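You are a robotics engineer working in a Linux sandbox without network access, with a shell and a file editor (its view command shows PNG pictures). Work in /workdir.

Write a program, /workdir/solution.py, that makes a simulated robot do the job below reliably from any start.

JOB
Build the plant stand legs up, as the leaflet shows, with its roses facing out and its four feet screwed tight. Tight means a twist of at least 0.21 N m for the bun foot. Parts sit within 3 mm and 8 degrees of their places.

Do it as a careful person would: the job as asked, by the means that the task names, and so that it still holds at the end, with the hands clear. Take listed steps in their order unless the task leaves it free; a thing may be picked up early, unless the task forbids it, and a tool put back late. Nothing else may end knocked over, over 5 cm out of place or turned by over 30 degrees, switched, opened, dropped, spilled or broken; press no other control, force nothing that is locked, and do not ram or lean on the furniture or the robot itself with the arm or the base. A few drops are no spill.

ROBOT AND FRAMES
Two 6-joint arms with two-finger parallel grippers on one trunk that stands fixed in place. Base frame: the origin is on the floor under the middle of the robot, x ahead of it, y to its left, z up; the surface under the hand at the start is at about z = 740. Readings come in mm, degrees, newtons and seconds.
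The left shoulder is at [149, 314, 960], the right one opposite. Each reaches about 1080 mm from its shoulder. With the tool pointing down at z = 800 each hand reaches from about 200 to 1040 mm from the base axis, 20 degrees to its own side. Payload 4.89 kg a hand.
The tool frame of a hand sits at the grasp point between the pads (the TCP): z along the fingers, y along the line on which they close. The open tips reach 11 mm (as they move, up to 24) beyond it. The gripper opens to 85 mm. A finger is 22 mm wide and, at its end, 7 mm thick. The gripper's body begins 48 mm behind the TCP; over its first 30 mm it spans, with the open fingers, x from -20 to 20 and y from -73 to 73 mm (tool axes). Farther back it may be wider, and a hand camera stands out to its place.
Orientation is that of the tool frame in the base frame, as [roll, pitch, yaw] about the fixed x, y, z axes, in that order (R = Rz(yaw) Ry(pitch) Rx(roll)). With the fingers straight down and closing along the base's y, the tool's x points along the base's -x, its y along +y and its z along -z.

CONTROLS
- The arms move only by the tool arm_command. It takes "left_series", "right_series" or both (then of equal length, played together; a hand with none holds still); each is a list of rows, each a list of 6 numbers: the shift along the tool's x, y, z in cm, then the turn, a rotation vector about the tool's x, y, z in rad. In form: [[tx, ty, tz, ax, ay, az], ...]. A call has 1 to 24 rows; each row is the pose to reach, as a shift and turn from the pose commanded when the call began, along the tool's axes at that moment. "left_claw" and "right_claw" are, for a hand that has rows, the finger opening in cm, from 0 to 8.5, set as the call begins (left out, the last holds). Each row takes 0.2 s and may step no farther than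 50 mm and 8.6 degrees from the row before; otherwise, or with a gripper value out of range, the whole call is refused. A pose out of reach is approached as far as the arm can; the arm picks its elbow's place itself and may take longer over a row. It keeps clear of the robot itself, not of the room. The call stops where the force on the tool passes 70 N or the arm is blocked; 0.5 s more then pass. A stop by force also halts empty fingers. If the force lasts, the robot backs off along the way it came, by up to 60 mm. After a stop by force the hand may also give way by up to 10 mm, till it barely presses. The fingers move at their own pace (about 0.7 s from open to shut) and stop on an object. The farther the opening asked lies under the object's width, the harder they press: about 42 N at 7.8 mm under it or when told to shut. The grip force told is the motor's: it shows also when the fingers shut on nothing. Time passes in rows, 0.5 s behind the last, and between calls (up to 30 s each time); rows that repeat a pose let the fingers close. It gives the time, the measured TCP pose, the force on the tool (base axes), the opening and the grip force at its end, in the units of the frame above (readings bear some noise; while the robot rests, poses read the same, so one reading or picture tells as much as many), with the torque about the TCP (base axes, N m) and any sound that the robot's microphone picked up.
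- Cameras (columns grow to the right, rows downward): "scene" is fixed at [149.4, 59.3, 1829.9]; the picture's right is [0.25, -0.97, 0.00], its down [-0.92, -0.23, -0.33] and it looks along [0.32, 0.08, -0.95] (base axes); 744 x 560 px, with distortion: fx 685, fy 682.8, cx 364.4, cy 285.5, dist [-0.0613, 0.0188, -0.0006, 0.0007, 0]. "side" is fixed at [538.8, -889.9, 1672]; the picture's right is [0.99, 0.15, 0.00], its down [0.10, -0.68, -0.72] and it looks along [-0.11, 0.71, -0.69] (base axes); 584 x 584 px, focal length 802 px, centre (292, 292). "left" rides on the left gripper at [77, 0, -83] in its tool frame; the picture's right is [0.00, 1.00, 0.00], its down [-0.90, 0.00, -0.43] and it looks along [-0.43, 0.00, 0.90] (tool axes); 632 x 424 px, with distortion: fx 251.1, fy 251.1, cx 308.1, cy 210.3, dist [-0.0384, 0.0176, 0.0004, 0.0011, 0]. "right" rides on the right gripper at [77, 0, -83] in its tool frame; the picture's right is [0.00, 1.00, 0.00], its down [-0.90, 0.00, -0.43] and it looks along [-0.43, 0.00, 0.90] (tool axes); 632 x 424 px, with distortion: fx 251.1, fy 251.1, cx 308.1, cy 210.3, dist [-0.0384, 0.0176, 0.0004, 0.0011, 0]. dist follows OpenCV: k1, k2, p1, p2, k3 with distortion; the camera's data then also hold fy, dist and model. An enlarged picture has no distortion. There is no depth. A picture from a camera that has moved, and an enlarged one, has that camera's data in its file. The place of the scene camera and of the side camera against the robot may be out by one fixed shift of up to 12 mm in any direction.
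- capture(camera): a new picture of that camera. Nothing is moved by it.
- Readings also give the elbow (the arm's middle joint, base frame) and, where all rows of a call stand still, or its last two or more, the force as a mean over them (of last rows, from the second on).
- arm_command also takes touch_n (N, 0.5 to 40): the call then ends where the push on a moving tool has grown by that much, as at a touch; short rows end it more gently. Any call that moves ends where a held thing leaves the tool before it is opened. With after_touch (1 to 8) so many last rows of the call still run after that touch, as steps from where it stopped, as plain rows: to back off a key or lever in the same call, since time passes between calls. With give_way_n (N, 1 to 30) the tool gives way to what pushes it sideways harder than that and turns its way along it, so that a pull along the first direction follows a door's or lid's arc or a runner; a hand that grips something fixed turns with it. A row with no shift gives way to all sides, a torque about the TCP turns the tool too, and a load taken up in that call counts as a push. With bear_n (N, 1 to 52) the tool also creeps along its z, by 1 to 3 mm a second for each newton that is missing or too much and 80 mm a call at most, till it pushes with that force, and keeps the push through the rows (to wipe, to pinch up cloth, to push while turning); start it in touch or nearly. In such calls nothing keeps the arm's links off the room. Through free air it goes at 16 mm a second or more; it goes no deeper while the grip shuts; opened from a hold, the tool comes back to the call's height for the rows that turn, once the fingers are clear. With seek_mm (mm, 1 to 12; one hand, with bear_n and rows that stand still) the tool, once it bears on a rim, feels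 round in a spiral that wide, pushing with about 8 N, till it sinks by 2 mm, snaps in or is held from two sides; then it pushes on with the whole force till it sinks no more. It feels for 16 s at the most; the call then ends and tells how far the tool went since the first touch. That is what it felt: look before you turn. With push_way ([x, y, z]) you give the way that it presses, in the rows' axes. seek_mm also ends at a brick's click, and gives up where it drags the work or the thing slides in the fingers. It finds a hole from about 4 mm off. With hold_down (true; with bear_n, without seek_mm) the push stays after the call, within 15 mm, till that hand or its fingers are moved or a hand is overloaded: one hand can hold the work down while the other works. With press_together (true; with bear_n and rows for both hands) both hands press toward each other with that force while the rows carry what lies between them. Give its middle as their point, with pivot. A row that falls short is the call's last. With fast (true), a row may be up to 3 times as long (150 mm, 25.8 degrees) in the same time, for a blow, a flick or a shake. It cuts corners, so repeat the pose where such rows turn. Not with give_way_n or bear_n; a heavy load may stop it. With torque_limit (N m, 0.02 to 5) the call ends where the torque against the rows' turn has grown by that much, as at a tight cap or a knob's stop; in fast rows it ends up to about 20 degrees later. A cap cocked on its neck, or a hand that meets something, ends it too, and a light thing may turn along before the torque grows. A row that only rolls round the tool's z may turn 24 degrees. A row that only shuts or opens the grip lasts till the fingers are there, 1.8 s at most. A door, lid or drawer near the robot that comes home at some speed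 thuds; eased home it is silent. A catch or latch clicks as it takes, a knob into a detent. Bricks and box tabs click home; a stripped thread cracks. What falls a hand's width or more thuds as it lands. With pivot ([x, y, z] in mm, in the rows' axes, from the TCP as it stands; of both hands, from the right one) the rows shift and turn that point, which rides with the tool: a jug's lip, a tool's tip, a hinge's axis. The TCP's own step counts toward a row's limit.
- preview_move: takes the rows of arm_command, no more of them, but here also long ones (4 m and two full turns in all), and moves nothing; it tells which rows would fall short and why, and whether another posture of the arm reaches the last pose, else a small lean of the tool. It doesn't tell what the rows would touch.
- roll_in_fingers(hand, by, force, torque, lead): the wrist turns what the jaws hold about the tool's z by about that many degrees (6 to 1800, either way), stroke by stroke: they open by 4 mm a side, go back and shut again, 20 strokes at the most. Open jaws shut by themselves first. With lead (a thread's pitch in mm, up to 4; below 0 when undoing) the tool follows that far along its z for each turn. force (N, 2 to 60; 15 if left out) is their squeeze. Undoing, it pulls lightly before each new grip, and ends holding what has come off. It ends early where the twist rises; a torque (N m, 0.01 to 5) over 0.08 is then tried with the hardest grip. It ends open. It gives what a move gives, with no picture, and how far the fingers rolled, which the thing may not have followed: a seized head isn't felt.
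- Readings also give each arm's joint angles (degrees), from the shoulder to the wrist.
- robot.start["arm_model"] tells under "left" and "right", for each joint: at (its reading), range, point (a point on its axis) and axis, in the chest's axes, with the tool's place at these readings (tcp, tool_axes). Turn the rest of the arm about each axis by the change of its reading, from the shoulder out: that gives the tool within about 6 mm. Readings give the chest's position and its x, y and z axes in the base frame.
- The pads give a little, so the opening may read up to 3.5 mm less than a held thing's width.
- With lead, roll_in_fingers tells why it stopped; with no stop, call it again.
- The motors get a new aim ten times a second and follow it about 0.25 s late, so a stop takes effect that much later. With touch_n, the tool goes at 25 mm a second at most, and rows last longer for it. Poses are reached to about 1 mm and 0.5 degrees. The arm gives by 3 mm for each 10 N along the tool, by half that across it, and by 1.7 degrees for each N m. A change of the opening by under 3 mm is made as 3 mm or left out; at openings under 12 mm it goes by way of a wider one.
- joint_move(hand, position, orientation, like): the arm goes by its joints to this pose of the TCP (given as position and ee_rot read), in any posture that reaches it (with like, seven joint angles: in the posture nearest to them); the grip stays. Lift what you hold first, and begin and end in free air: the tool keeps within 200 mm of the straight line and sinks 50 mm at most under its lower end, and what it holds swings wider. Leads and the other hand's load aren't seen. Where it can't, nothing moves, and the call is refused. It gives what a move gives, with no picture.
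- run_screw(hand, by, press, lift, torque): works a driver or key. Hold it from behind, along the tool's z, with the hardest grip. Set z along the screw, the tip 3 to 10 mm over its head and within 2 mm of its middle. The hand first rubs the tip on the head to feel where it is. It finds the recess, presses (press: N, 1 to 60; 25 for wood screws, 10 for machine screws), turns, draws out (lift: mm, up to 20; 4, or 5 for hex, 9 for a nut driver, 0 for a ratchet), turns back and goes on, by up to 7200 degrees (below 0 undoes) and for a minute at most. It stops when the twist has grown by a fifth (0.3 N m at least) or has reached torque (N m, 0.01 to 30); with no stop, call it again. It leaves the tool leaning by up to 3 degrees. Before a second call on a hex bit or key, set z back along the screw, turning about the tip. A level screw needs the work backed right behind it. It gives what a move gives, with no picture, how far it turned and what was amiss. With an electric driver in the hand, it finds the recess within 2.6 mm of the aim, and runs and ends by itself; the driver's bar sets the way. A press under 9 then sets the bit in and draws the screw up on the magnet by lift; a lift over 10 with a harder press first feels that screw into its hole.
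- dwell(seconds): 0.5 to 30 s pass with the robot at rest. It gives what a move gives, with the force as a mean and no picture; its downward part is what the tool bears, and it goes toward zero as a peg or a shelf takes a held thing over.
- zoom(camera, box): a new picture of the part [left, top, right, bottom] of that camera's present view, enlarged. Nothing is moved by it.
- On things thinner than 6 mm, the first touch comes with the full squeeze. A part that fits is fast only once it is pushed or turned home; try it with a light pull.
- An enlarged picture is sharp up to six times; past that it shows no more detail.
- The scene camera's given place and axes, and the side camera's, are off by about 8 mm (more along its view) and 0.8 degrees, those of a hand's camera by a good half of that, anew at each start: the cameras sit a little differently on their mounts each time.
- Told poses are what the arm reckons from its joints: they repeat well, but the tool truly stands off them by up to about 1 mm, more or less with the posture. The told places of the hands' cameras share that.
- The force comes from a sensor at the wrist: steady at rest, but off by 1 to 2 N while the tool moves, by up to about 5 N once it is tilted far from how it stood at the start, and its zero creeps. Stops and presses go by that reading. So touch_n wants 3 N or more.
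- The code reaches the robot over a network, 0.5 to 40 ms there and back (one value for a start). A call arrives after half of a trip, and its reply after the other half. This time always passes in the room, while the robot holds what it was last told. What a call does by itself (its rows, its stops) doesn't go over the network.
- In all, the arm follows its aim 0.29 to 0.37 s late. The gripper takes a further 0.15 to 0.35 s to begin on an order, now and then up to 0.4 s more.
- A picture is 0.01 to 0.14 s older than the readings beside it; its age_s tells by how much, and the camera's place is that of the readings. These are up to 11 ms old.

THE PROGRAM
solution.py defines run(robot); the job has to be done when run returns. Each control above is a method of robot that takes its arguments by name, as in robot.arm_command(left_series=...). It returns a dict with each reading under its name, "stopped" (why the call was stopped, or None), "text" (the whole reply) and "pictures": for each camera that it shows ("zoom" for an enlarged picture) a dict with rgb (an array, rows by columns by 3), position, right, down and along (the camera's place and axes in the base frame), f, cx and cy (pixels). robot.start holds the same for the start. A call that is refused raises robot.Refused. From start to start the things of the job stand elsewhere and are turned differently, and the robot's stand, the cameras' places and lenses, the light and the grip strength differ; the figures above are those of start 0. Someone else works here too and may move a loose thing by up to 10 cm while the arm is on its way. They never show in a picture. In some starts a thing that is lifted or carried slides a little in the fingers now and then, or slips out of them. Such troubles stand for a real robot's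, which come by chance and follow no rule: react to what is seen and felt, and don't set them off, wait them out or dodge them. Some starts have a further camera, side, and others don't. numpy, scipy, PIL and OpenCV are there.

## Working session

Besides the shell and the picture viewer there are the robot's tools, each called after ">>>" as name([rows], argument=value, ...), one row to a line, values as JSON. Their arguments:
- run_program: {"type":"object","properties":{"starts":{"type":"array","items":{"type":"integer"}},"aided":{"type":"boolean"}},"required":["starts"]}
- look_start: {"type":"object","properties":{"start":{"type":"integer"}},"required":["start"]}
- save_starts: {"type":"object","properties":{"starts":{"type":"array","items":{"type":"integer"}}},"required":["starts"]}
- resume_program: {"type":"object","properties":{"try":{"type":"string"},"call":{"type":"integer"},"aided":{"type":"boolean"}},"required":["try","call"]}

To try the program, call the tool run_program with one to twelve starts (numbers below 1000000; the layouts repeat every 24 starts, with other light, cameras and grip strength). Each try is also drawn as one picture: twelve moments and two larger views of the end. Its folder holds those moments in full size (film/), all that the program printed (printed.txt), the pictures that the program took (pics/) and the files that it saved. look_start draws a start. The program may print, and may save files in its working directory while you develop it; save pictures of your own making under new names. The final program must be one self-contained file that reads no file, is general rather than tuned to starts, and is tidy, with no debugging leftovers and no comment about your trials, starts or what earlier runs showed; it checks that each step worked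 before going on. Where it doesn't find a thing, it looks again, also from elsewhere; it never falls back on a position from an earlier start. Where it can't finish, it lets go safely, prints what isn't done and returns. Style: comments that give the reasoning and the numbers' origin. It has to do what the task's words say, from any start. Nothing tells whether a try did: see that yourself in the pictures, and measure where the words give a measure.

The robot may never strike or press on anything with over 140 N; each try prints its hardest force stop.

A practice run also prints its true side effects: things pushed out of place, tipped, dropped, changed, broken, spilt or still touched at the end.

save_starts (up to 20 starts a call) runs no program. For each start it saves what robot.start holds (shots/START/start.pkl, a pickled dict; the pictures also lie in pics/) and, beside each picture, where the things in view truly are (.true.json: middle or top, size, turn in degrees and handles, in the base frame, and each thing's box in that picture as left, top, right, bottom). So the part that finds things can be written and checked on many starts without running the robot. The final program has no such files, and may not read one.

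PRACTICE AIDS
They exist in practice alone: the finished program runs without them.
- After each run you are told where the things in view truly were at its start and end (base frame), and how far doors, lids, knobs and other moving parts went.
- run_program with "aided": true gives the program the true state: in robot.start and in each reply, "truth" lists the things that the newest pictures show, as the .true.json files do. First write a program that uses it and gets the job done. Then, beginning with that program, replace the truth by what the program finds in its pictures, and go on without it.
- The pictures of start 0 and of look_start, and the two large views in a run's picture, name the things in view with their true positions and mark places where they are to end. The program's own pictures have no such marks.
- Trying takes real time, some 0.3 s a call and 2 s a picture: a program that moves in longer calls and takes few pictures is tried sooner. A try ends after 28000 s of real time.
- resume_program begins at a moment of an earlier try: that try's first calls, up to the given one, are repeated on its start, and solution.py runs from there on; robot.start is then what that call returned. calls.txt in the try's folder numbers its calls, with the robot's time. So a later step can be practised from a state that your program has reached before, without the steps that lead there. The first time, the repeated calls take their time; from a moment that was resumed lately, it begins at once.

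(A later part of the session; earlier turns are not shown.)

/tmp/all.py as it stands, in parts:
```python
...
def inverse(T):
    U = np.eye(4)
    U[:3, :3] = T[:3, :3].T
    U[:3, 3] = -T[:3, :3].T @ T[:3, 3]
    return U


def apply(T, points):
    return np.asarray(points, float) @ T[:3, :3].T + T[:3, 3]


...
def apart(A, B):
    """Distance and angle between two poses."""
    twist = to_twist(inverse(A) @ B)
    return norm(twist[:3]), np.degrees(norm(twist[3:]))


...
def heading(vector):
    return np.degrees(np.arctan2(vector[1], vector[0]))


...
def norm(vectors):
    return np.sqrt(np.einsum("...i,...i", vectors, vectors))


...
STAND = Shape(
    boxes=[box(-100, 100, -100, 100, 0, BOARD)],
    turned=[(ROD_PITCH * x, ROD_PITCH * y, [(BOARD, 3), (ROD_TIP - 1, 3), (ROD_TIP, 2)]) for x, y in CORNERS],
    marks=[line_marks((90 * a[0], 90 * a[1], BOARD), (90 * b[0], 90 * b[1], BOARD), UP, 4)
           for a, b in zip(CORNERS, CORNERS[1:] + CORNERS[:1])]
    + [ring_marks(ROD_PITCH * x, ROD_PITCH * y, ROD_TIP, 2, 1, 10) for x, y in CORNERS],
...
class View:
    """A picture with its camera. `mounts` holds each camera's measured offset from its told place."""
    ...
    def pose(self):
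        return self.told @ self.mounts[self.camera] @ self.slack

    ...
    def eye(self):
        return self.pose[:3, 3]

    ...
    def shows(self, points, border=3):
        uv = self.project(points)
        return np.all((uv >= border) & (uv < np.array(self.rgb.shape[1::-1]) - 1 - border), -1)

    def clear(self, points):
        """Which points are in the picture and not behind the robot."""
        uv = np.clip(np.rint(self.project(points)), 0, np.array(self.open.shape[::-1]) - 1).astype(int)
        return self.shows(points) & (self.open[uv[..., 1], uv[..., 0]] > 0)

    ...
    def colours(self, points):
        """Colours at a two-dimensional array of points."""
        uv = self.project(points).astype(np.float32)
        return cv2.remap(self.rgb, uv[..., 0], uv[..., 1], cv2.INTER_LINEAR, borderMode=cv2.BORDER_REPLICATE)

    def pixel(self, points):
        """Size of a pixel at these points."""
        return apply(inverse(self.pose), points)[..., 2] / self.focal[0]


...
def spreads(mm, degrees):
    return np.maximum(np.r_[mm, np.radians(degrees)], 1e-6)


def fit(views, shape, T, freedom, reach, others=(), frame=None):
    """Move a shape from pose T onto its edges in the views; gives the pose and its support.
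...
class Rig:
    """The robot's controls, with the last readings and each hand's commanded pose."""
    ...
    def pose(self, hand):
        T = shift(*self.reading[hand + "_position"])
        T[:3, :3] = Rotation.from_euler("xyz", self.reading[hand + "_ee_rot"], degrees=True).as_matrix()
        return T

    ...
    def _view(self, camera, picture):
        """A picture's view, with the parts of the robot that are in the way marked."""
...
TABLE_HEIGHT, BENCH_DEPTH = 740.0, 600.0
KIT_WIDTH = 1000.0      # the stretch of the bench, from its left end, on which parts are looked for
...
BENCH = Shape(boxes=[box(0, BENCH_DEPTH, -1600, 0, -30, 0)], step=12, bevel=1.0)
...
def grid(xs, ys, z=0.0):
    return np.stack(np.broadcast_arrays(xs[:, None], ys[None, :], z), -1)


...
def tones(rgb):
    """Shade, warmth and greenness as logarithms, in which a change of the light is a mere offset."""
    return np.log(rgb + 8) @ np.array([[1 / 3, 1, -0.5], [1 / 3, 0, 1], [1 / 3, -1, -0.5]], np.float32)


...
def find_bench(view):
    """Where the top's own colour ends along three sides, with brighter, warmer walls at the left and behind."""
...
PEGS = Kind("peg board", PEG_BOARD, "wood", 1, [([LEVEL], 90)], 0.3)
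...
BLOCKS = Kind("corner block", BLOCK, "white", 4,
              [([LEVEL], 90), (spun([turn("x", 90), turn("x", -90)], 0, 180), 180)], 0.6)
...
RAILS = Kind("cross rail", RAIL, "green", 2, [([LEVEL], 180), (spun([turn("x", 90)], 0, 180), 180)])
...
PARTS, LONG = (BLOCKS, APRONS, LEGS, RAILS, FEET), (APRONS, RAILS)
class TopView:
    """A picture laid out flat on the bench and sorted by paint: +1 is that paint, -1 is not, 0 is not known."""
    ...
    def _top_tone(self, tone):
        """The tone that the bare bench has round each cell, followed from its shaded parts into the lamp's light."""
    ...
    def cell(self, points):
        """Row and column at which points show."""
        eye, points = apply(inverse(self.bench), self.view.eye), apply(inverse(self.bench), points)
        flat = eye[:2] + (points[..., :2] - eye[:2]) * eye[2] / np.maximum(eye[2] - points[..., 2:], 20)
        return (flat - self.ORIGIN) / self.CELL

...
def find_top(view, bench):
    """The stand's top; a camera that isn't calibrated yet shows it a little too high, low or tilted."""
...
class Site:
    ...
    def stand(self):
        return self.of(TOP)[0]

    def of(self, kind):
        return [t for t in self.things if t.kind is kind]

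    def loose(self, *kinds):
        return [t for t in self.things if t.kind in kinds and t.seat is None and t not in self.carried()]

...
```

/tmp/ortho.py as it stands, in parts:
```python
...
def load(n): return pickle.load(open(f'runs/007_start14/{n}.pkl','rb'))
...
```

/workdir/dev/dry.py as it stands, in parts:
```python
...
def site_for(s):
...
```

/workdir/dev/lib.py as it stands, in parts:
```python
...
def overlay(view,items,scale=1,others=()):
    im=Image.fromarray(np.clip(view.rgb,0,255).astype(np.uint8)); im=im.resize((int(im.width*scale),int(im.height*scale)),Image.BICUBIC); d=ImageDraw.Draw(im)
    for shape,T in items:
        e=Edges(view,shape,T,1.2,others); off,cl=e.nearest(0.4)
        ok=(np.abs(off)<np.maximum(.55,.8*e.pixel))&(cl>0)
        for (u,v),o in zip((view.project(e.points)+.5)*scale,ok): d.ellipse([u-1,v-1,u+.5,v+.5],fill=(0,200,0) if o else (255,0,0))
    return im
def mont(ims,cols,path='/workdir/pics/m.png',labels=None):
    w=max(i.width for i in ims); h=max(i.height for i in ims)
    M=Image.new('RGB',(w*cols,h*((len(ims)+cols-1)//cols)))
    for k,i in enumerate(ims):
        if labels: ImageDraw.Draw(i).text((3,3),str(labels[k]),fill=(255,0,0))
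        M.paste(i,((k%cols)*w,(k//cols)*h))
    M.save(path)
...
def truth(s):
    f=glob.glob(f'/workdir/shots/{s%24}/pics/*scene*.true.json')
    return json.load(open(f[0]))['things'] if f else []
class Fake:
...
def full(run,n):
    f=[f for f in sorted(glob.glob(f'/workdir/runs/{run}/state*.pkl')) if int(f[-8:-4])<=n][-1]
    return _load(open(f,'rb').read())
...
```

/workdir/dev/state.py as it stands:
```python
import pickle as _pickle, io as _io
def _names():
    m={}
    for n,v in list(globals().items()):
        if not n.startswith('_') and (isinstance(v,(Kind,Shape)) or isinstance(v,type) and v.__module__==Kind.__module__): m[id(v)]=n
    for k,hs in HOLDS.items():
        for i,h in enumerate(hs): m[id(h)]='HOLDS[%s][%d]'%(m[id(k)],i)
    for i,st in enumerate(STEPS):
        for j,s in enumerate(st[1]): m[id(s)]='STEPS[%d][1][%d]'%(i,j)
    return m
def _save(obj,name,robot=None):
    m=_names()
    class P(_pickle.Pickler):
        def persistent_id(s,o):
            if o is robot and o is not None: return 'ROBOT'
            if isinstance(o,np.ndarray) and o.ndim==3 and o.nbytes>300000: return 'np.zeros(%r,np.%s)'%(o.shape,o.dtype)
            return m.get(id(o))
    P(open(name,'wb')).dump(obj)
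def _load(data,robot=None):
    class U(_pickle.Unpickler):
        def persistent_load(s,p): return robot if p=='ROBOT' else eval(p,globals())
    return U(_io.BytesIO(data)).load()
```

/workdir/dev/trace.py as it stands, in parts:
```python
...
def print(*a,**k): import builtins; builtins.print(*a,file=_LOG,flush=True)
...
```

View /workdir/pics/m.png

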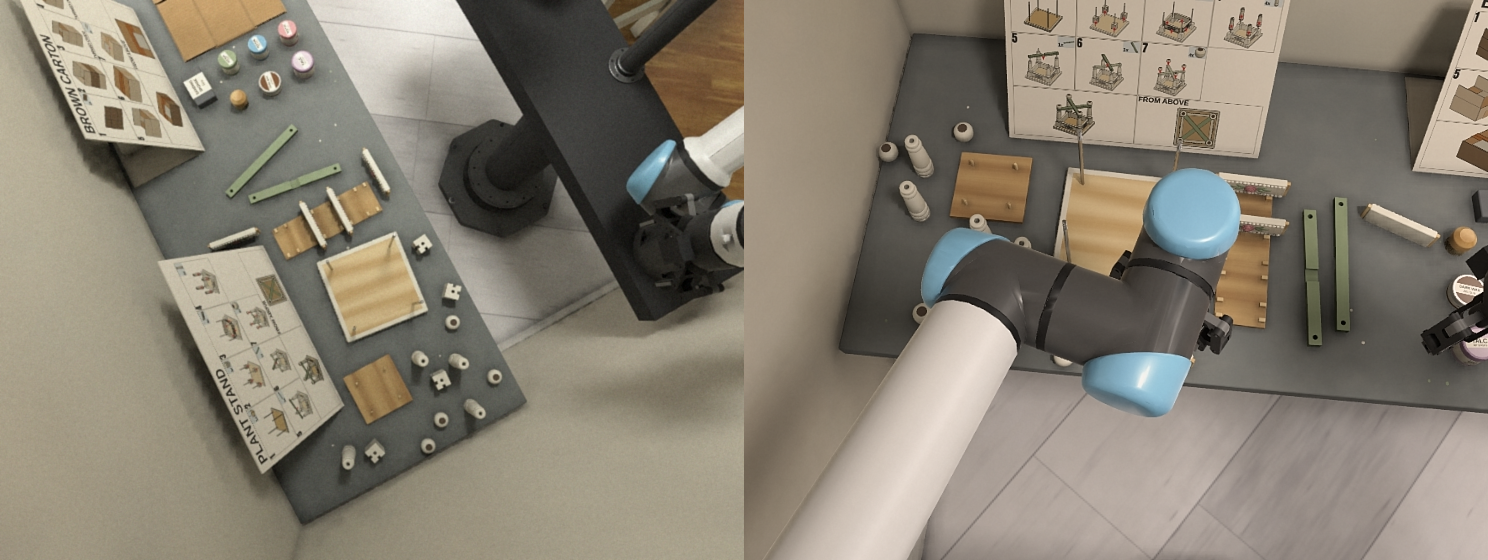

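```bash
cd /workdir; cat > /tmp/t1.py <<'E'
import sys; sys.path.insert(0,'/workdir/dev')
from lib import *
def pic(f):
    j=json.load(open(f[:-3]+'json')); j['rgb']=np.array(Image.open(f).convert('RGB')); return j
ims=[]
for s in (32,35):
    for n in ('000','004'):
        p=pic(f'/workdir/runs/023_start{s}/pics/{n}_scene.png')
        v=View('scene',p,{'scene':np.eye(4)})
        b=find_bench(v); st=find_top(v,b)
        print(s,n,b[:3,3],heading(b[:3,0]),st.support,st.pose[:3,3],[t['centre'] for t in truth(s) if t['name']=='stand top'])
        ims.append(overlay(v,[(BENCH,b),(STAND,st.pose)]))
mont(ims,2)
E
python3 /tmp/t1.py
```

```text
32 000 [504.04 596.92 740.  ] 0.7500000000000001 0.20053712163758294 [ 605.18 -295.94  740.  ] [[692.0, 179.0, 828.0]]
32 004 [504.   599.95 740.  ] 0.5 0.1791982576483271 [ 605.2  -290.28  740.  ] [[692.0, 179.0, 828.0]]
35 000 [906.14 645.82 740.  ] -1.0 0.19046146452527254 [1036.94  356.87  740.  ] [[733.0, 226.0, 828.0]]
35 004 [526.99 647.01 740.  ] -0.25 0.4144258295641528 [773.47 223.45 740.  ] [[733.0, 226.0, 828.0]]
```

View /workdir/pics/m.png

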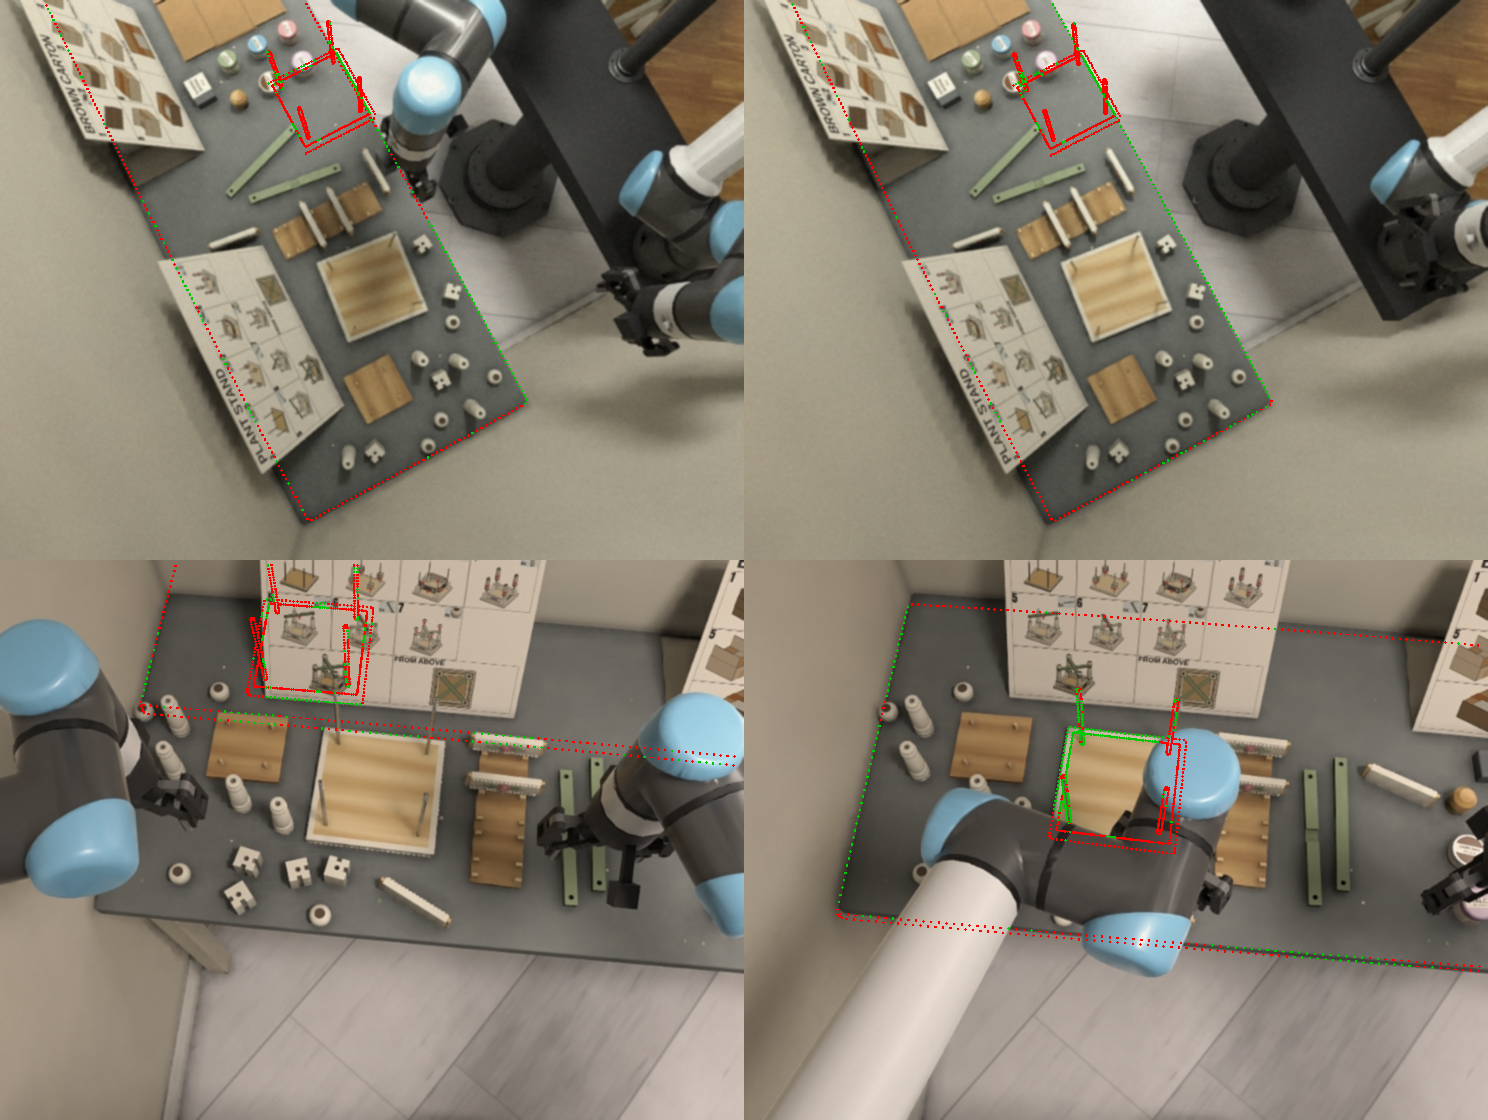

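>>> save_starts(starts=[1008,1009,1010,1011,1012,1013,1014,1015,1016,1017,1018,1019,1020,1021,1022,1023,1024,1025,1026,1027])

```text
shots/1008: start.pkl, pics/000_scene.true.json, pics/000_right.true.json, pics/000_left.true.json, pics/000_side.true.json
shots/1009: start.pkl, pics/000_scene.true.json, pics/000_right.true.json, pics/000_left.true.json, pics/000_side.true.json
shots/1010: start.pkl, 
shots/1011: start.pkl, pics/000_scene.true.json, pics/000_right.true.json, pics/000_left.true.json, pics/000_side.true.json
shots/1012: start.pkl, pics/000_scene.true.json, pics/000_right.true.json, pics/000_left.true.json, pics/000_side.true.json
shots/1013: start.pkl, pics/000_scene.true.json, pics/000_right.true.json, pics/000_left.true.json, pics/000_side.true.json
shots/1014: start.pkl, pics/000_scene.true.json, pics/000_right.true.json, pics/000_left.true.json, pics/000_side.true.json
shots/1015: start.pkl, pics/000_scene.true.json, pics/000_right.true.json, pics/000_left.true.json, pics/000_side.true.json
shots/1016: start.pkl, pics/000_scene.true.json, pics/000_right.true.json, pics/000_left.true.json, pics/000_side.true.json
shots/1017: start.pkl, pics/000_scene.true.json, pics/000_right.true.json, pics/000_left.true.json, pics/000_side.true.json
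shots/1018: start.pkl, pics/000_scene.true.json, pics/000_right.true.json, pics/000_left.true.json, pics/000_side.true.json
shots/1019: start.pkl, pics/000_scene.true.json, pics/000_right.true.json, pics/000_left.true.json, pics/000_side.true.json
shots/1020: start.pkl, pics/000_scene.true.json, pics/000_right.true.json, pics/000_left.true.json, pics/000_side.true.json
shots/1021: start.pkl, pics/000_scene.true.json, pics/000_right.true.json, pics/000_left.true.json, pics/000_side.true.json
shots/1022: start.pkl, pics/000_scene.true.json, pics/000_right.true.json, pics/000_left.true.json, pics/000_side.true.json
shots/1023: start.pkl, pics/000_scene.true.json, pics/000_right.true.json, pics/000_left.true.json, pics/000_side.true.json
shots/1024: start.pkl, pics/000_scene.true.json, pics/000_right.true.json, pics/000_left.true.json, pics/000_side.true.json
shots/1025: start.pkl, pics/000_scene.true.json, pics/000_right.true.json, pics/000_left.true.json, pics/000_side.true.json
shots/1026: start.pkl, pics/000_scene.true.json, pics/000_right.true.json, pics/000_left.true.json, pics/000_side.true.json
shots/1027: start.pkl, pics/000_scene.true.json, pics/000_right.true.json, pics/000_left.true.json, pics/000_side.true.json
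```

>>> save_starts(starts=[1028,1029,1030,1031,1032,1033,1034,1035,1036,1037,1038,1039,1040,1041,1042,1043,1044,1045,1046,1047])

```text
shots/1028: start.pkl, pics/000_scene.true.json, pics/000_right.true.json, pics/000_left.true.json, pics/000_side.true.json
shots/1029: start.pkl, pics/000_scene.true.json, pics/000_right.true.json, pics/000_left.true.json, pics/000_side.true.json
shots/1030: start.pkl, pics/000_scene.true.json, pics/000_right.true.json, pics/000_left.true.json, pics/000_side.true.json
shots/1031: start.pkl, pics/000_scene.true.json, pics/000_right.true.json, pics/000_left.true.json, pics/000_side.true.json
shots/1032: start.pkl, pics/000_scene.true.json, pics/000_right.true.json, pics/000_left.true.json, pics/000_side.true.json
shots/1033: start.pkl, pics/000_scene.true.json, pics/000_right.true.json, pics/000_left.true.json, pics/000_side.true.json
shots/1034: start.pkl, 
shots/1035: start.pkl, pics/000_scene.true.json, pics/000_right.true.json, pics/000_left.true.json, pics/000_side.true.json
shots/1036: start.pkl, pics/000_scene.true.json, pics/000_right.true.json, pics/000_left.true.json, pics/000_side.true.json
shots/1037: start.pkl, pics/000_scene.true.json, pics/000_right.true.json, pics/000_left.true.json, pics/000_side.true.json
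shots/1038: start.pkl, pics/000_scene.true.json, pics/000_right.true.json, pics/000_left.true.json, pics/000_side.true.json
shots/1039: start.pkl, pics/000_scene.true.json, pics/000_right.true.json, pics/000_left.true.json, pics/000_side.true.json
shots/1040: start.pkl, pics/000_scene.true.json, pics/000_right.true.json, pics/000_left.true.json, pics/000_side.true.json
shots/1041: start.pkl, pics/000_scene.true.json, pics/000_right.true.json, pics/000_left.true.json, pics/000_side.true.json
shots/1042: start.pkl, pics/000_scene.true.json, pics/000_right.true.json, pics/000_left.true.json, pics/000_side.true.json
shots/1043: start.pkl, pics/000_scene.true.json, pics/000_right.true.json, pics/000_left.true.json, pics/000_side.true.json
shots/1044: start.pkl, pics/000_scene.true.json, pics/000_right.true.json, pics/000_left.true.json, pics/000_side.true.json
shots/1045: start.pkl, pics/000_scene.true.json, pics/000_right.true.json, pics/000_left.true.json, pics/000_side.true.json
shots/1046: start.pkl, pics/000_scene.true.json, pics/000_right.true.json, pics/000_left.true.json, pics/000_side.true.json
shots/1047: start.pkl, pics/000_scene.true.json, pics/000_right.true.json, pics/000_left.true.json, pics/000_side.true.json
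```

>>> save_starts(starts=[1048,1049,1050,1051,1052,1053,1054,1055,1056,1057,1058,1059,1060,1061,1062,1063,1064,1065,1066,1067])

```text
shots/1048: start.pkl, pics/000_scene.true.json, pics/000_right.true.json, pics/000_left.true.json, pics/000_side.true.json
shots/1049: start.pkl, pics/000_scene.true.json, pics/000_right.true.json, pics/000_left.true.json, pics/000_side.true.json
shots/1050: start.pkl, pics/000_scene.true.json, pics/000_right.true.json, pics/000_left.true.json, pics/000_side.true.json
shots/1051: start.pkl, pics/000_scene.true.json, pics/000_right.true.json, pics/000_left.true.json, pics/000_side.true.json
shots/1052: start.pkl, pics/000_scene.true.json, pics/000_right.true.json, pics/000_left.true.json, pics/000_side.true.json
shots/1053: start.pkl, pics/000_scene.true.json, pics/000_right.true.json, pics/000_left.true.json, pics/000_side.true.json
shots/1054: start.pkl, pics/000_scene.true.json, pics/000_right.true.json, pics/000_left.true.json, pics/000_side.true.json
shots/1055: start.pkl, pics/000_scene.true.json, pics/000_right.true.json, pics/000_left.true.json, pics/000_side.true.json
shots/1056: start.pkl, pics/000_scene.true.json, pics/000_right.true.json, pics/000_left.true.json, pics/000_side.true.json
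shots/1057: start.pkl, pics/000_scene.true.json, pics/000_right.true.json, pics/000_left.true.json, pics/000_side.true.json
shots/1058: start.pkl, 
shots/1059: start.pkl, pics/000_scene.true.json, pics/000_right.true.json, pics/000_left.true.json, pics/000_side.true.json
shots/1060: start.pkl, pics/000_scene.true.json, pics/000_right.true.json, pics/000_left.true.json, pics/000_side.true.json
shots/1061: start.pkl, pics/000_scene.true.json, pics/000_right.true.json, pics/000_left.true.json, pics/000_side.true.json
shots/1062: start.pkl, pics/000_scene.true.json, pics/000_right.true.json, pics/000_left.true.json, pics/000_side.true.json
shots/1063: start.pkl, pics/000_scene.true.json, pics/000_right.true.json, pics/000_left.true.json, pics/000_side.true.json
shots/1064: start.pkl, pics/000_scene.true.json, pics/000_right.true.json, pics/000_left.true.json, pics/000_side.true.json
shots/1065: start.pkl, pics/000_scene.true.json, pics/000_right.true.json, pics/000_left.true.json, pics/000_side.true.json
shots/1066: start.pkl, pics/000_scene.true.json, pics/000_right.true.json, pics/000_left.true.json, pics/000_side.true.json
shots/1067: start.pkl, pics/000_scene.true.json, pics/000_right.true.json, pics/000_left.true.json, pics/000_side.true.json
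```

>>> save_starts(starts=[1068,1069,1070,1071,1072,1073,1074,1075,1076,1077,1078,1079,1080,1081,1082,1083,1084,1085,1086,1087])

```text
shots/1068: start.pkl, pics/000_scene.true.json, pics/000_right.true.json, pics/000_left.true.json, pics/000_side.true.json
shots/1069: start.pkl, pics/000_scene.true.json, pics/000_right.true.json, pics/000_left.true.json, pics/000_side.true.json
shots/1070: start.pkl, pics/000_scene.true.json, pics/000_right.true.json, pics/000_left.true.json, pics/000_side.true.json
shots/1071: start.pkl, pics/000_scene.true.json, pics/000_right.true.json, pics/000_left.true.json, pics/000_side.true.json
shots/1072: start.pkl, pics/000_scene.true.json, pics/000_right.true.json, pics/000_left.true.json, pics/000_side.true.json
shots/1073: start.pkl, pics/000_scene.true.json, pics/000_right.true.json, pics/000_left.true.json, pics/000_side.true.json
shots/1074: start.pkl, pics/000_scene.true.json, pics/000_right.true.json, pics/000_left.true.json, pics/000_side.true.json
shots/1075: start.pkl, pics/000_scene.true.json, pics/000_right.true.json, pics/000_left.true.json, pics/000_side.true.json
shots/1076: start.pkl, pics/000_scene.true.json, pics/000_right.true.json, pics/000_left.true.json, pics/000_side.true.json
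shots/1077: start.pkl, pics/000_scene.true.json, pics/000_right.true.json, pics/000_left.true.json, pics/000_side.true.json
shots/1078: start.pkl, pics/000_scene.true.json, pics/000_right.true.json, pics/000_left.true.json, pics/000_side.true.json
shots/1079: start.pkl, pics/000_scene.true.json, pics/000_right.true.json, pics/000_left.true.json, pics/000_side.true.json
shots/1080: start.pkl, pics/000_scene.true.json, pics/000_right.true.json, pics/000_left.true.json, pics/000_side.true.json
shots/1081: start.pkl, pics/000_scene.true.json, pics/000_right.true.json, pics/000_left.true.json, pics/000_side.true.json
shots/1082: start.pkl, 
shots/1083: start.pkl, pics/000_scene.true.json, pics/000_right.true.json, pics/000_left.true.json, pics/000_side.true.json
shots/1084: start.pkl, pics/000_scene.true.json, pics/000_right.true.json, pics/000_left.true.json, pics/000_side.true.json
shots/1085: start.pkl, pics/000_scene.true.json, pics/000_right.true.json, pics/000_left.true.json, pics/000_side.true.json
shots/1086: start.pkl, pics/000_scene.true.json, pics/000_right.true.json, pics/000_left.true.json, pics/000_side.true.json
shots/1087: start.pkl, pics/000_scene.true.json, pics/000_right.true.json, pics/000_left.true.json, pics/000_side.true.json
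```

>>> save_starts(starts=[1088,1089,1090,1091,1092,1093,1094,1095,1096,1097,1098,1099,1100,1101,1102,1103,32,35])

```text
shots/1088: start.pkl, pics/000_scene.true.json, pics/000_right.true.json, pics/000_left.true.json, pics/000_side.true.json
shots/1089: start.pkl, pics/000_scene.true.json, pics/000_right.true.json, pics/000_left.true.json, pics/000_side.true.json
shots/1090: start.pkl, pics/000_scene.true.json, pics/000_right.true.json, pics/000_left.true.json, pics/000_side.true.json
shots/1091: start.pkl, pics/000_scene.true.json, pics/000_right.true.json, pics/000_left.true.json, pics/000_side.true.json
shots/1092: start.pkl, pics/000_scene.true.json, pics/000_right.true.json, pics/000_left.true.json, pics/000_side.true.json
shots/1093: start.pkl, pics/000_scene.true.json, pics/000_right.true.json, pics/000_left.true.json, pics/000_side.true.json
shots/1094: start.pkl, pics/000_scene.true.json, pics/000_right.true.json, pics/000_left.true.json, pics/000_side.true.json
shots/1095: start.pkl, pics/000_scene.true.json, pics/000_right.true.json, pics/000_left.true.json, pics/000_side.true.json
shots/1096: start.pkl, pics/000_scene.true.json, pics/000_right.true.json, pics/000_left.true.json, pics/000_side.true.json
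shots/1097: start.pkl, pics/000_scene.true.json, pics/000_right.true.json, pics/000_left.true.json, pics/000_side.true.json
shots/1098: start.pkl, pics/000_scene.true.json, pics/000_right.true.json, pics/000_left.true.json, pics/000_side.true.json
shots/1099: start.pkl, pics/000_scene.true.json, pics/000_right.true.json, pics/000_left.true.json, pics/000_side.true.json
shots/1100: start.pkl, pics/000_scene.true.json, pics/000_right.true.json, pics/000_left.true.json, pics/000_side.true.json
shots/1101: start.pkl, pics/000_scene.true.json, pics/000_right.true.json, pics/000_left.true.json, pics/000_side.true.json
shots/1102: start.pkl, pics/000_scene.true.json, pics/000_right.true.json, pics/000_left.true.json, pics/000_side.true.json
shots/1103: start.pkl, pics/000_scene.true.json, pics/000_right.true.json, pics/000_left.true.json, pics/000_side.true.json
shots/32: start.pkl, pics/000_scene.true.json, pics/000_right.true.json, pics/000_left.true.json, pics/000_side.true.json
shots/35: start.pkl, pics/000_scene.true.json, pics/000_right.true.json, pics/000_left.true.json, pics/000_side.true.json
```

```bash
cd /workdir; df -h /workdir | tail -1; du -sh runs shots; cat > /tmp/t2.py <<'E'
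import sys; sys.path.insert(0,'/workdir/dev')
from lib import *
from dry import site_for
def one(s):
    st=pickle.load(open(f'/workdir/shots/{s}/start.pkl','rb')); rig=Rig(Fake(st))
    _,site=site_for(s%24)
    v=rig._view('scene',st['pictures']['scene'])
    b=find_bench(v); t=find_top(v,b)
    d=apart(b,site.bench); e=norm(t.pose[:2,3]-site.stand.pose[:2,3])
    vis=v.clear(apply(site.stand.pose,grid(np.arange(-90,91,20.),np.arange(-90,91,20.),16).reshape(-1,3))).mean()
    return s,s%24,round(d[0]),round(d[1],1),round(e),round(t.support,2),round(vis,2),site.bench[:2,3].round(),round(heading(site.bench[:3,0]))
if __name__=='__main__':
    import multiprocessing as mp
    S=sorted(int(os.path.basename(d)) for d in glob.glob('/workdir/shots/*'))
    with mp.Pool(2) as p:
        for r in p.imap(one,S):
            if r[0]<24 and len(sys.argv)>1 or r[2]>35 or r[3]>1.5 or (r[4]>30 or r[5]<.5) and r[6]>.6: print(*r,flush=True)
    print(len(S))
E
OMP_NUM_THREADS=1 timeout 570 python3 /tmp/t2.py a
```

```text
/dev/vda        252G  5.9G   76G   8% /
3.6G	runs
669M	shots
0 0 21 1.2 14 0.82 1.0 [198. 594.] 0
1 1 11 0.5 15 0.87 1.0 [880.  37.] -45
2 2 15 0.3 13 0.79 1.0 [840.  -4.] -45
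3 3 21 0.8 11 0.81 1.0 [875. -40.] -45
4 4 28 0.2 32 0.78 1.0 [494. 652.] 0
5 5 20 1.2 13 0.9 1.0 [448. 641.] 0
6 6 20 0.0 25 0.84 1.0 [492. 750.] 0
7 7 10 0.8 11 0.87 1.0 [841.  69.] -45
8 8 13 0.4 8 0.96 1.0 [496. 599.] 0
9 9 14 1.0 15 0.84 1.0 [841.  -3.] -45
10 10 2 0.0 2 0.95 1.0 [877. 101.] -45
11 11 16 0.3 15 0.77 1.0 [496. 644.] 0
12 12 16 0.3 17 0.87 1.0 [495. 795.] 0
13 13 7 0.2 2 0.83 1.0 [840.  -2.] -45
14 14 9 0.1 7 0.86 1.0 [496. 742.] 0
15 15 12 0.4 10 0.78 1.0 [496. 596.] 0
16 16 24 0.6 14 0.86 1.0 [498. 691.] 0
17 17 31 0.6 23 0.83 1.0 [499. 592.] 0
18 18 6 0.3 3 0.84 1.0 [445. 595.] 0
19 19 19 0.3 20 0.78 0.99 [497. 597.] 0
20 20 13 0.5 15 0.8 1.0 [443. 690.] 0
21 21 7 0.1 9 0.81 1.0 [248. 634.] 0
22 22 18 0.4 13 0.83 1.0 [493. 747.] 0
23 23 16 0.5 14 0.81 1.0 [397. 790.] 0
32 8 10 0.4 479 0.19 1.0 [496. 599.] 0
35 11 34 1.2 38 0.87 1.0 [496. 644.] 0
1023 15 25 0.4 527 0.12 1.0 [496. 596.] 0
1026 18 19 0.7 247 0.12 1.0 [445. 595.] 0
1036 4 10 0.2 516 0.08 1.0 [494. 652.] 0
1039 7 19 0.5 242 0.24 1.0 [841.  69.] -45
1043 11 7 0.4 505 0.12 1.0 [496. 644.] 0
1044 12 19 0.1 505 0.12 1.0 [495. 795.] 0
1050 18 32 1.0 33 0.81 1.0 [445. 595.] 0
1055 23 21 0.7 513 0.11 1.0 [397. 790.] 0
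1063 7 27 0.5 528 0.14 1.0 [841.  69.] -45
1065 9 9 0.0 108 0.17 1.0 [841.  -3.] -45
1078 22 23 0.6 182 0.16 1.0 [493. 747.] 0
1103 23 36 0.3 15 0.89 1.0 [397. 790.] 0
122
```

```bash
cd /workdir; cat > /tmp/t3.py <<'E'
import sys; sys.path.insert(0,'/workdir/dev')
from lib import *
from dry import site_for
def one(s):
    st=pickle.load(open(f'/workdir/shots/{s}/start.pkl','rb')); rig=Rig(Fake(st))
    _,site=site_for(s%24)
    v=rig._view('scene',st['pictures']['scene'])
    T=site.stand.pose
    for reach in (32,10,4): T,sup=fit([v],STAND,T,spreads([15,15,8],[.5,.5,1.5]),reach)
    if sup<.6: return None
    rig.mounts['scene']=inverse(v.told)@site.stand.pose@inverse(T)@v.pose
    top=TopView(v,site.bench)
    cells = grid(np.arange(-30, BENCH_DEPTH + 30, top.CELL), np.arange(-KIT_WIDTH, 30, top.CELL))
    base=top._top_tone(tones(v.colours(apply(site.bench,cells))))
    def tone(P):
        P=P.reshape(-1,3); P=P[v.clear(P)]
        if len(P)<4: return np.full(3,np.nan)
        c=np.clip(np.int32(top.cell(P)),0,np.array(base.shape[:2])-1)
        return np.median(tones(v.colours(P[None]))[0]-base[c[:,0],c[:,1]],0)
    g=lambda T,a,b,z:apply(T,grid(np.linspace(-a,a,9),np.linspace(-b,b,9),z))
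    pine=tone(g(site.stand.pose,60,60,16)); wood=tone(g(site.of(PEGS)[0].pose,20,20,9)) if site.of(PEGS) else np.full(3,np.nan)
    white=tone(np.array([g(t.pose,9,9,40) for t in site.of(BLOCKS)])); green=tone(np.array([g(t.pose,80,3,12) for t in site.of(RAILS)]))
    return np.r_[s,pine,wood,white,green,np.median(base[top.seen],0)]
if __name__=='__main__':
    import multiprocessing as mp
    S=sorted(int(os.path.basename(d)) for d in glob.glob('/workdir/shots/*'))
    with mp.Pool(2) as p: R=np.array([r for r in p.map(one,S) if r is not None])
    np.save('/tmp/tones.npy',R); print(len(R)); print('pine wood white green bench')
    for q in (0,5,25,50,75,95,100): print(q,np.nanpercentile(R[:,1:],q,0))
    for r in R[np.argsort(-R[:,2])[:12]]: print(int(r[0]),r[1:])
    for r in R[np.argsort(R[:,2])[:6]]: print(int(r[0]),r[1:])
    print('ratio wood/pine',np.nanpercentile(R[:,5]/R[:,2],[0,5,50,95,100]),'white/pine',np.nanpercentile(R[:,8]/R[:,2],[0,5,50,95,100]),'green/pine',np.nanpercentile(R[:,12]/R[:,2],[0,5,50,95,100]))
E
OMP_NUM_THREADS=1 timeout 570 python3 /tmp/t3.py
```

```text
122
pine wood white green bench
0 [-0.    0.   -0.    0.   -0.    0.    0.   -0.1  -0.01 -0.   -0.05 -0.    4.24 -0.12  0.  ]
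5 [ 0.31  0.35  0.05  0.14  0.28  0.02  0.57  0.05  0.    0.21  0.08  0.11  4.37 -0.07  0.01]
25 [0.44 0.39 0.05 0.24 0.53 0.05 0.64 0.08 0.   0.27 0.13 0.12 4.51 0.01 0.02]
50 [0.5  0.4  0.06 0.3  0.54 0.06 0.68 0.09 0.   0.3  0.13 0.12 4.59 0.07 0.03]
75 [0.52 0.42 0.06 0.33 0.55 0.06 0.7  0.09 0.   0.33 0.14 0.12 4.67 0.12 0.04]
95 [0.56 0.45 0.06 0.37 0.56 0.07 0.73 0.1  0.01 0.4  0.14 0.13 4.78 0.16 0.05]
100 [0.7  0.48 0.07 0.5  0.57 0.07 0.96 0.11 0.01 0.85 0.15 0.13 4.84 0.25 0.06]
1026 [0.02 0.48 0.06 0.14 0.28 0.02 0.54 0.1  0.   0.13 0.14 0.12 4.83 0.03 0.02]
5 [0.32 0.46 0.06 0.25 0.52 0.05 0.61 0.08 0.   0.28 0.13 0.12 4.53 0.1  0.03]
1059 [ 0.28  0.46  0.06  0.32  0.56  0.05  0.69  0.11  0.     nan   nan   nan  4.48 -0.12  0.03]
11 [0.38 0.46 0.06 0.3  0.56 0.05 0.72 0.1  0.    nan  nan  nan 4.43 0.02 0.02]
1071 [ 0.38  0.45  0.06  0.34  0.56  0.05  0.68  0.1   0.    0.33  0.14  0.12  4.52 -0.07  0.05]
1027 [0.31 0.45 0.06 0.25 0.47 0.04 0.71 0.09 0.    nan  nan  nan 4.52 0.03 0.03]
1049 [ 0.42  0.45  0.06  0.15  0.56  0.05  0.69  0.1   0.     nan   nan   nan  4.4  -0.01  0.04]
1097 [0.51 0.45 0.06 0.22 0.54 0.05 0.66 0.09 0.   0.3  0.13 0.12 4.48 0.   0.04]
1085 [ 0.47  0.44  0.06  0.33  0.41  0.04  0.71  0.1   0.    0.26  0.14  0.12  4.46 -0.01  0.03]
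1088 [0.33 0.44 0.06 0.33 0.55 0.06 0.69 0.08 0.   0.3  0.13 0.12 4.53 0.12 0.04]
1013 [ 0.45  0.44  0.06  0.37  0.31  0.02  0.66  0.1   0.     nan   nan   nan  4.62 -0.02  0.04]
1060 [0.44 0.44 0.06 0.33 0.55 0.06 0.7  0.08 0.   0.32 0.14 0.13 4.43 0.14 0.04]
1023 [ 0.  0.  0.  0. -0.  0.  0.  0. -0. -0. -0. -0. nan nan nan]
1055 [-0.  0. -0.  0. -0.  0.  0.  0. -0.  0.  0.  0. nan nan nan]
1036 [-0.  0. -0.  0. -0.  0.  0. -0. -0. -0.  0.  0. nan nan nan]
1044 [-0.  0. -0.  0. -0.  0.  0.  0.  0.  0. -0. -0. nan nan nan]
1043 [ 0.7   0.21  0.04  0.5   0.36  0.05  0.96 -0.1  -0.01  0.32 -0.05  0.12  4.39  0.12  0.02]
0 [0.5  0.34 0.06 0.19 0.55 0.06 0.67 0.06 0.   0.29 0.14 0.13 4.79 0.07 0.03]
ratio wood/pine [-2.99  0.59  1.35  1.43  1.67] white/pine [-0.45  0.14  0.21  0.26  0.71] green/pine [-0.3   0.26  0.3   0.34  0.57]
numpy/_core/fromnumeric.py:3860: RuntimeWarning: Mean of empty slice.
  return _methods._mean(a, axis=axis, dtype=dtype,
numpy/_core/_methods.py:136: RuntimeWarning: invalid value encountered in divide
  ret = um.true_divide(
numpy/_core/fromnumeric.py:3860: RuntimeWarning: Mean of empty slice.
  return _methods._mean(a, axis=axis, dtype=dtype,
numpy/_core/_methods.py:136: RuntimeWarning: invalid value encountered in divide
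  ret = um.true_divide(
```

```bash
cd /workdir; cat > /tmp/t4.py <<'E'
import sys; sys.path.insert(0,'/workdir/dev')
from lib import *
from dry import site_for
S=sorted(int(os.path.basename(d)) for d in glob.glob('/workdir/shots/*')); R=[]
sites={k:site_for(k)[1] for k in range(24)}
for s in S:
    st=pickle.load(open(f'/workdir/shots/{s}/start.pkl','rb')); site=sites[s%24]
    v=View('scene',st['pictures']['scene'],{'scene':np.eye(4)}); h=st['pictures']['left']
    P=np.array([t.middle for t in site.loose(*PARTS)])
    R.append([s,v.pixel(site.stand.pose[:3,3]),v.pixel(P).max(),v.shows(P).mean(),*v.rgb.shape[:2],v.focal[0],*v.eye,h['f'],*h['rgb'].shape[:2]])
R=np.array(R)
for q in (0,5,25,50,75,95,100): print(q,np.percentile(R[:,1:],q,0))
print(R[np.argsort(-R[:,1])[:14]])
E
python3 /tmp/t4.py
```

```text
0 [   1.51    1.55    1.    560.    744.    411.1     0.4  -485.3  1744.1   251.1   424.    632.  ]
5 [   1.55    1.64    1.    560.    744.    467.29  133.13 -302.4  1760.68  251.1   424.    632.  ]
25 [   1.67    1.76    1.    560.    744.    573.02  352.25  -75.6  1788.95  251.1   424.    632.  ]
50 [   1.85    1.91    1.    560.    744.    638.05  421.85  147.45 1820.55  251.1   424.    632.  ]
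75 [   2.01    2.08    1.    560.    744.    692.02  564.12  305.83 1850.2   251.1   424.    632.  ]
95 [   2.4     2.42    1.    560.    744.    715.9   764.    474.65 2138.49  251.1   424.    632.  ]
100 [   2.69    2.87    1.    560.    744.    715.9   907.5   550.6  2184.6   251.1   424.    632.  ]
[[1036.      2.69    2.87    1.    560.    744.    432.6   718.2    17.9  1885.9   251.1   424.    632.  ]
 [1055.      2.67    2.72    1.    560.    744.    411.1   545.2   439.9  1835.6   251.1   424.    632.  ]
 [1044.      2.63    2.61    1.    560.    744.    418.6   738.6   423.7  1842.2   251.1   424.    632.  ]
 [  32.      2.42    2.45    1.    560.    744.    457.8   754.6   221.8  1847.4   251.1   424.    632.  ]
 [1026.      2.41    2.48    1.    560.    744.    445.2   715.4   103.7  1812.9   251.1   424.    632.  ]
 [1023.      2.41    2.42    1.    560.    744.    451.4   690.1   209.   1827.3   251.1   424.    632.  ]
 [1043.      2.4     2.43    1.    560.    744.    470.9   653.7   108.4  1872.6   251.1   424.    632.  ]
 [1039.      2.39    2.37    1.    560.    744.    472.3   597.3  -118.8  1831.6   251.1   424.    632.  ]
 [1063.      2.37    2.41    1.    560.    744.    467.1   742.1  -327.3  1845.6   251.1   424.    632.  ]
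 [1065.      2.34    2.39    1.    560.    744.    481.1   708.6  -417.8  1879.7   251.1   424.    632.  ]
 [1078.      2.33    2.35    1.    560.    744.    479.4   539.2   307.1  1853.2   251.1   424.    632.  ]
 [1028.      2.29    2.32    1.    560.    744.    497.8   610.8   187.9  1873.3   251.1   424.    632.  ]
 [1071.      2.28    2.3     1.    560.    744.    472.7   642.7   209.   1828.8   251.1   424.    632.  ]
 [1051.      2.25    2.32    1.    560.    744.    495.9   791.3    70.9  1844.5   251.1   424.    632.  ]]
```

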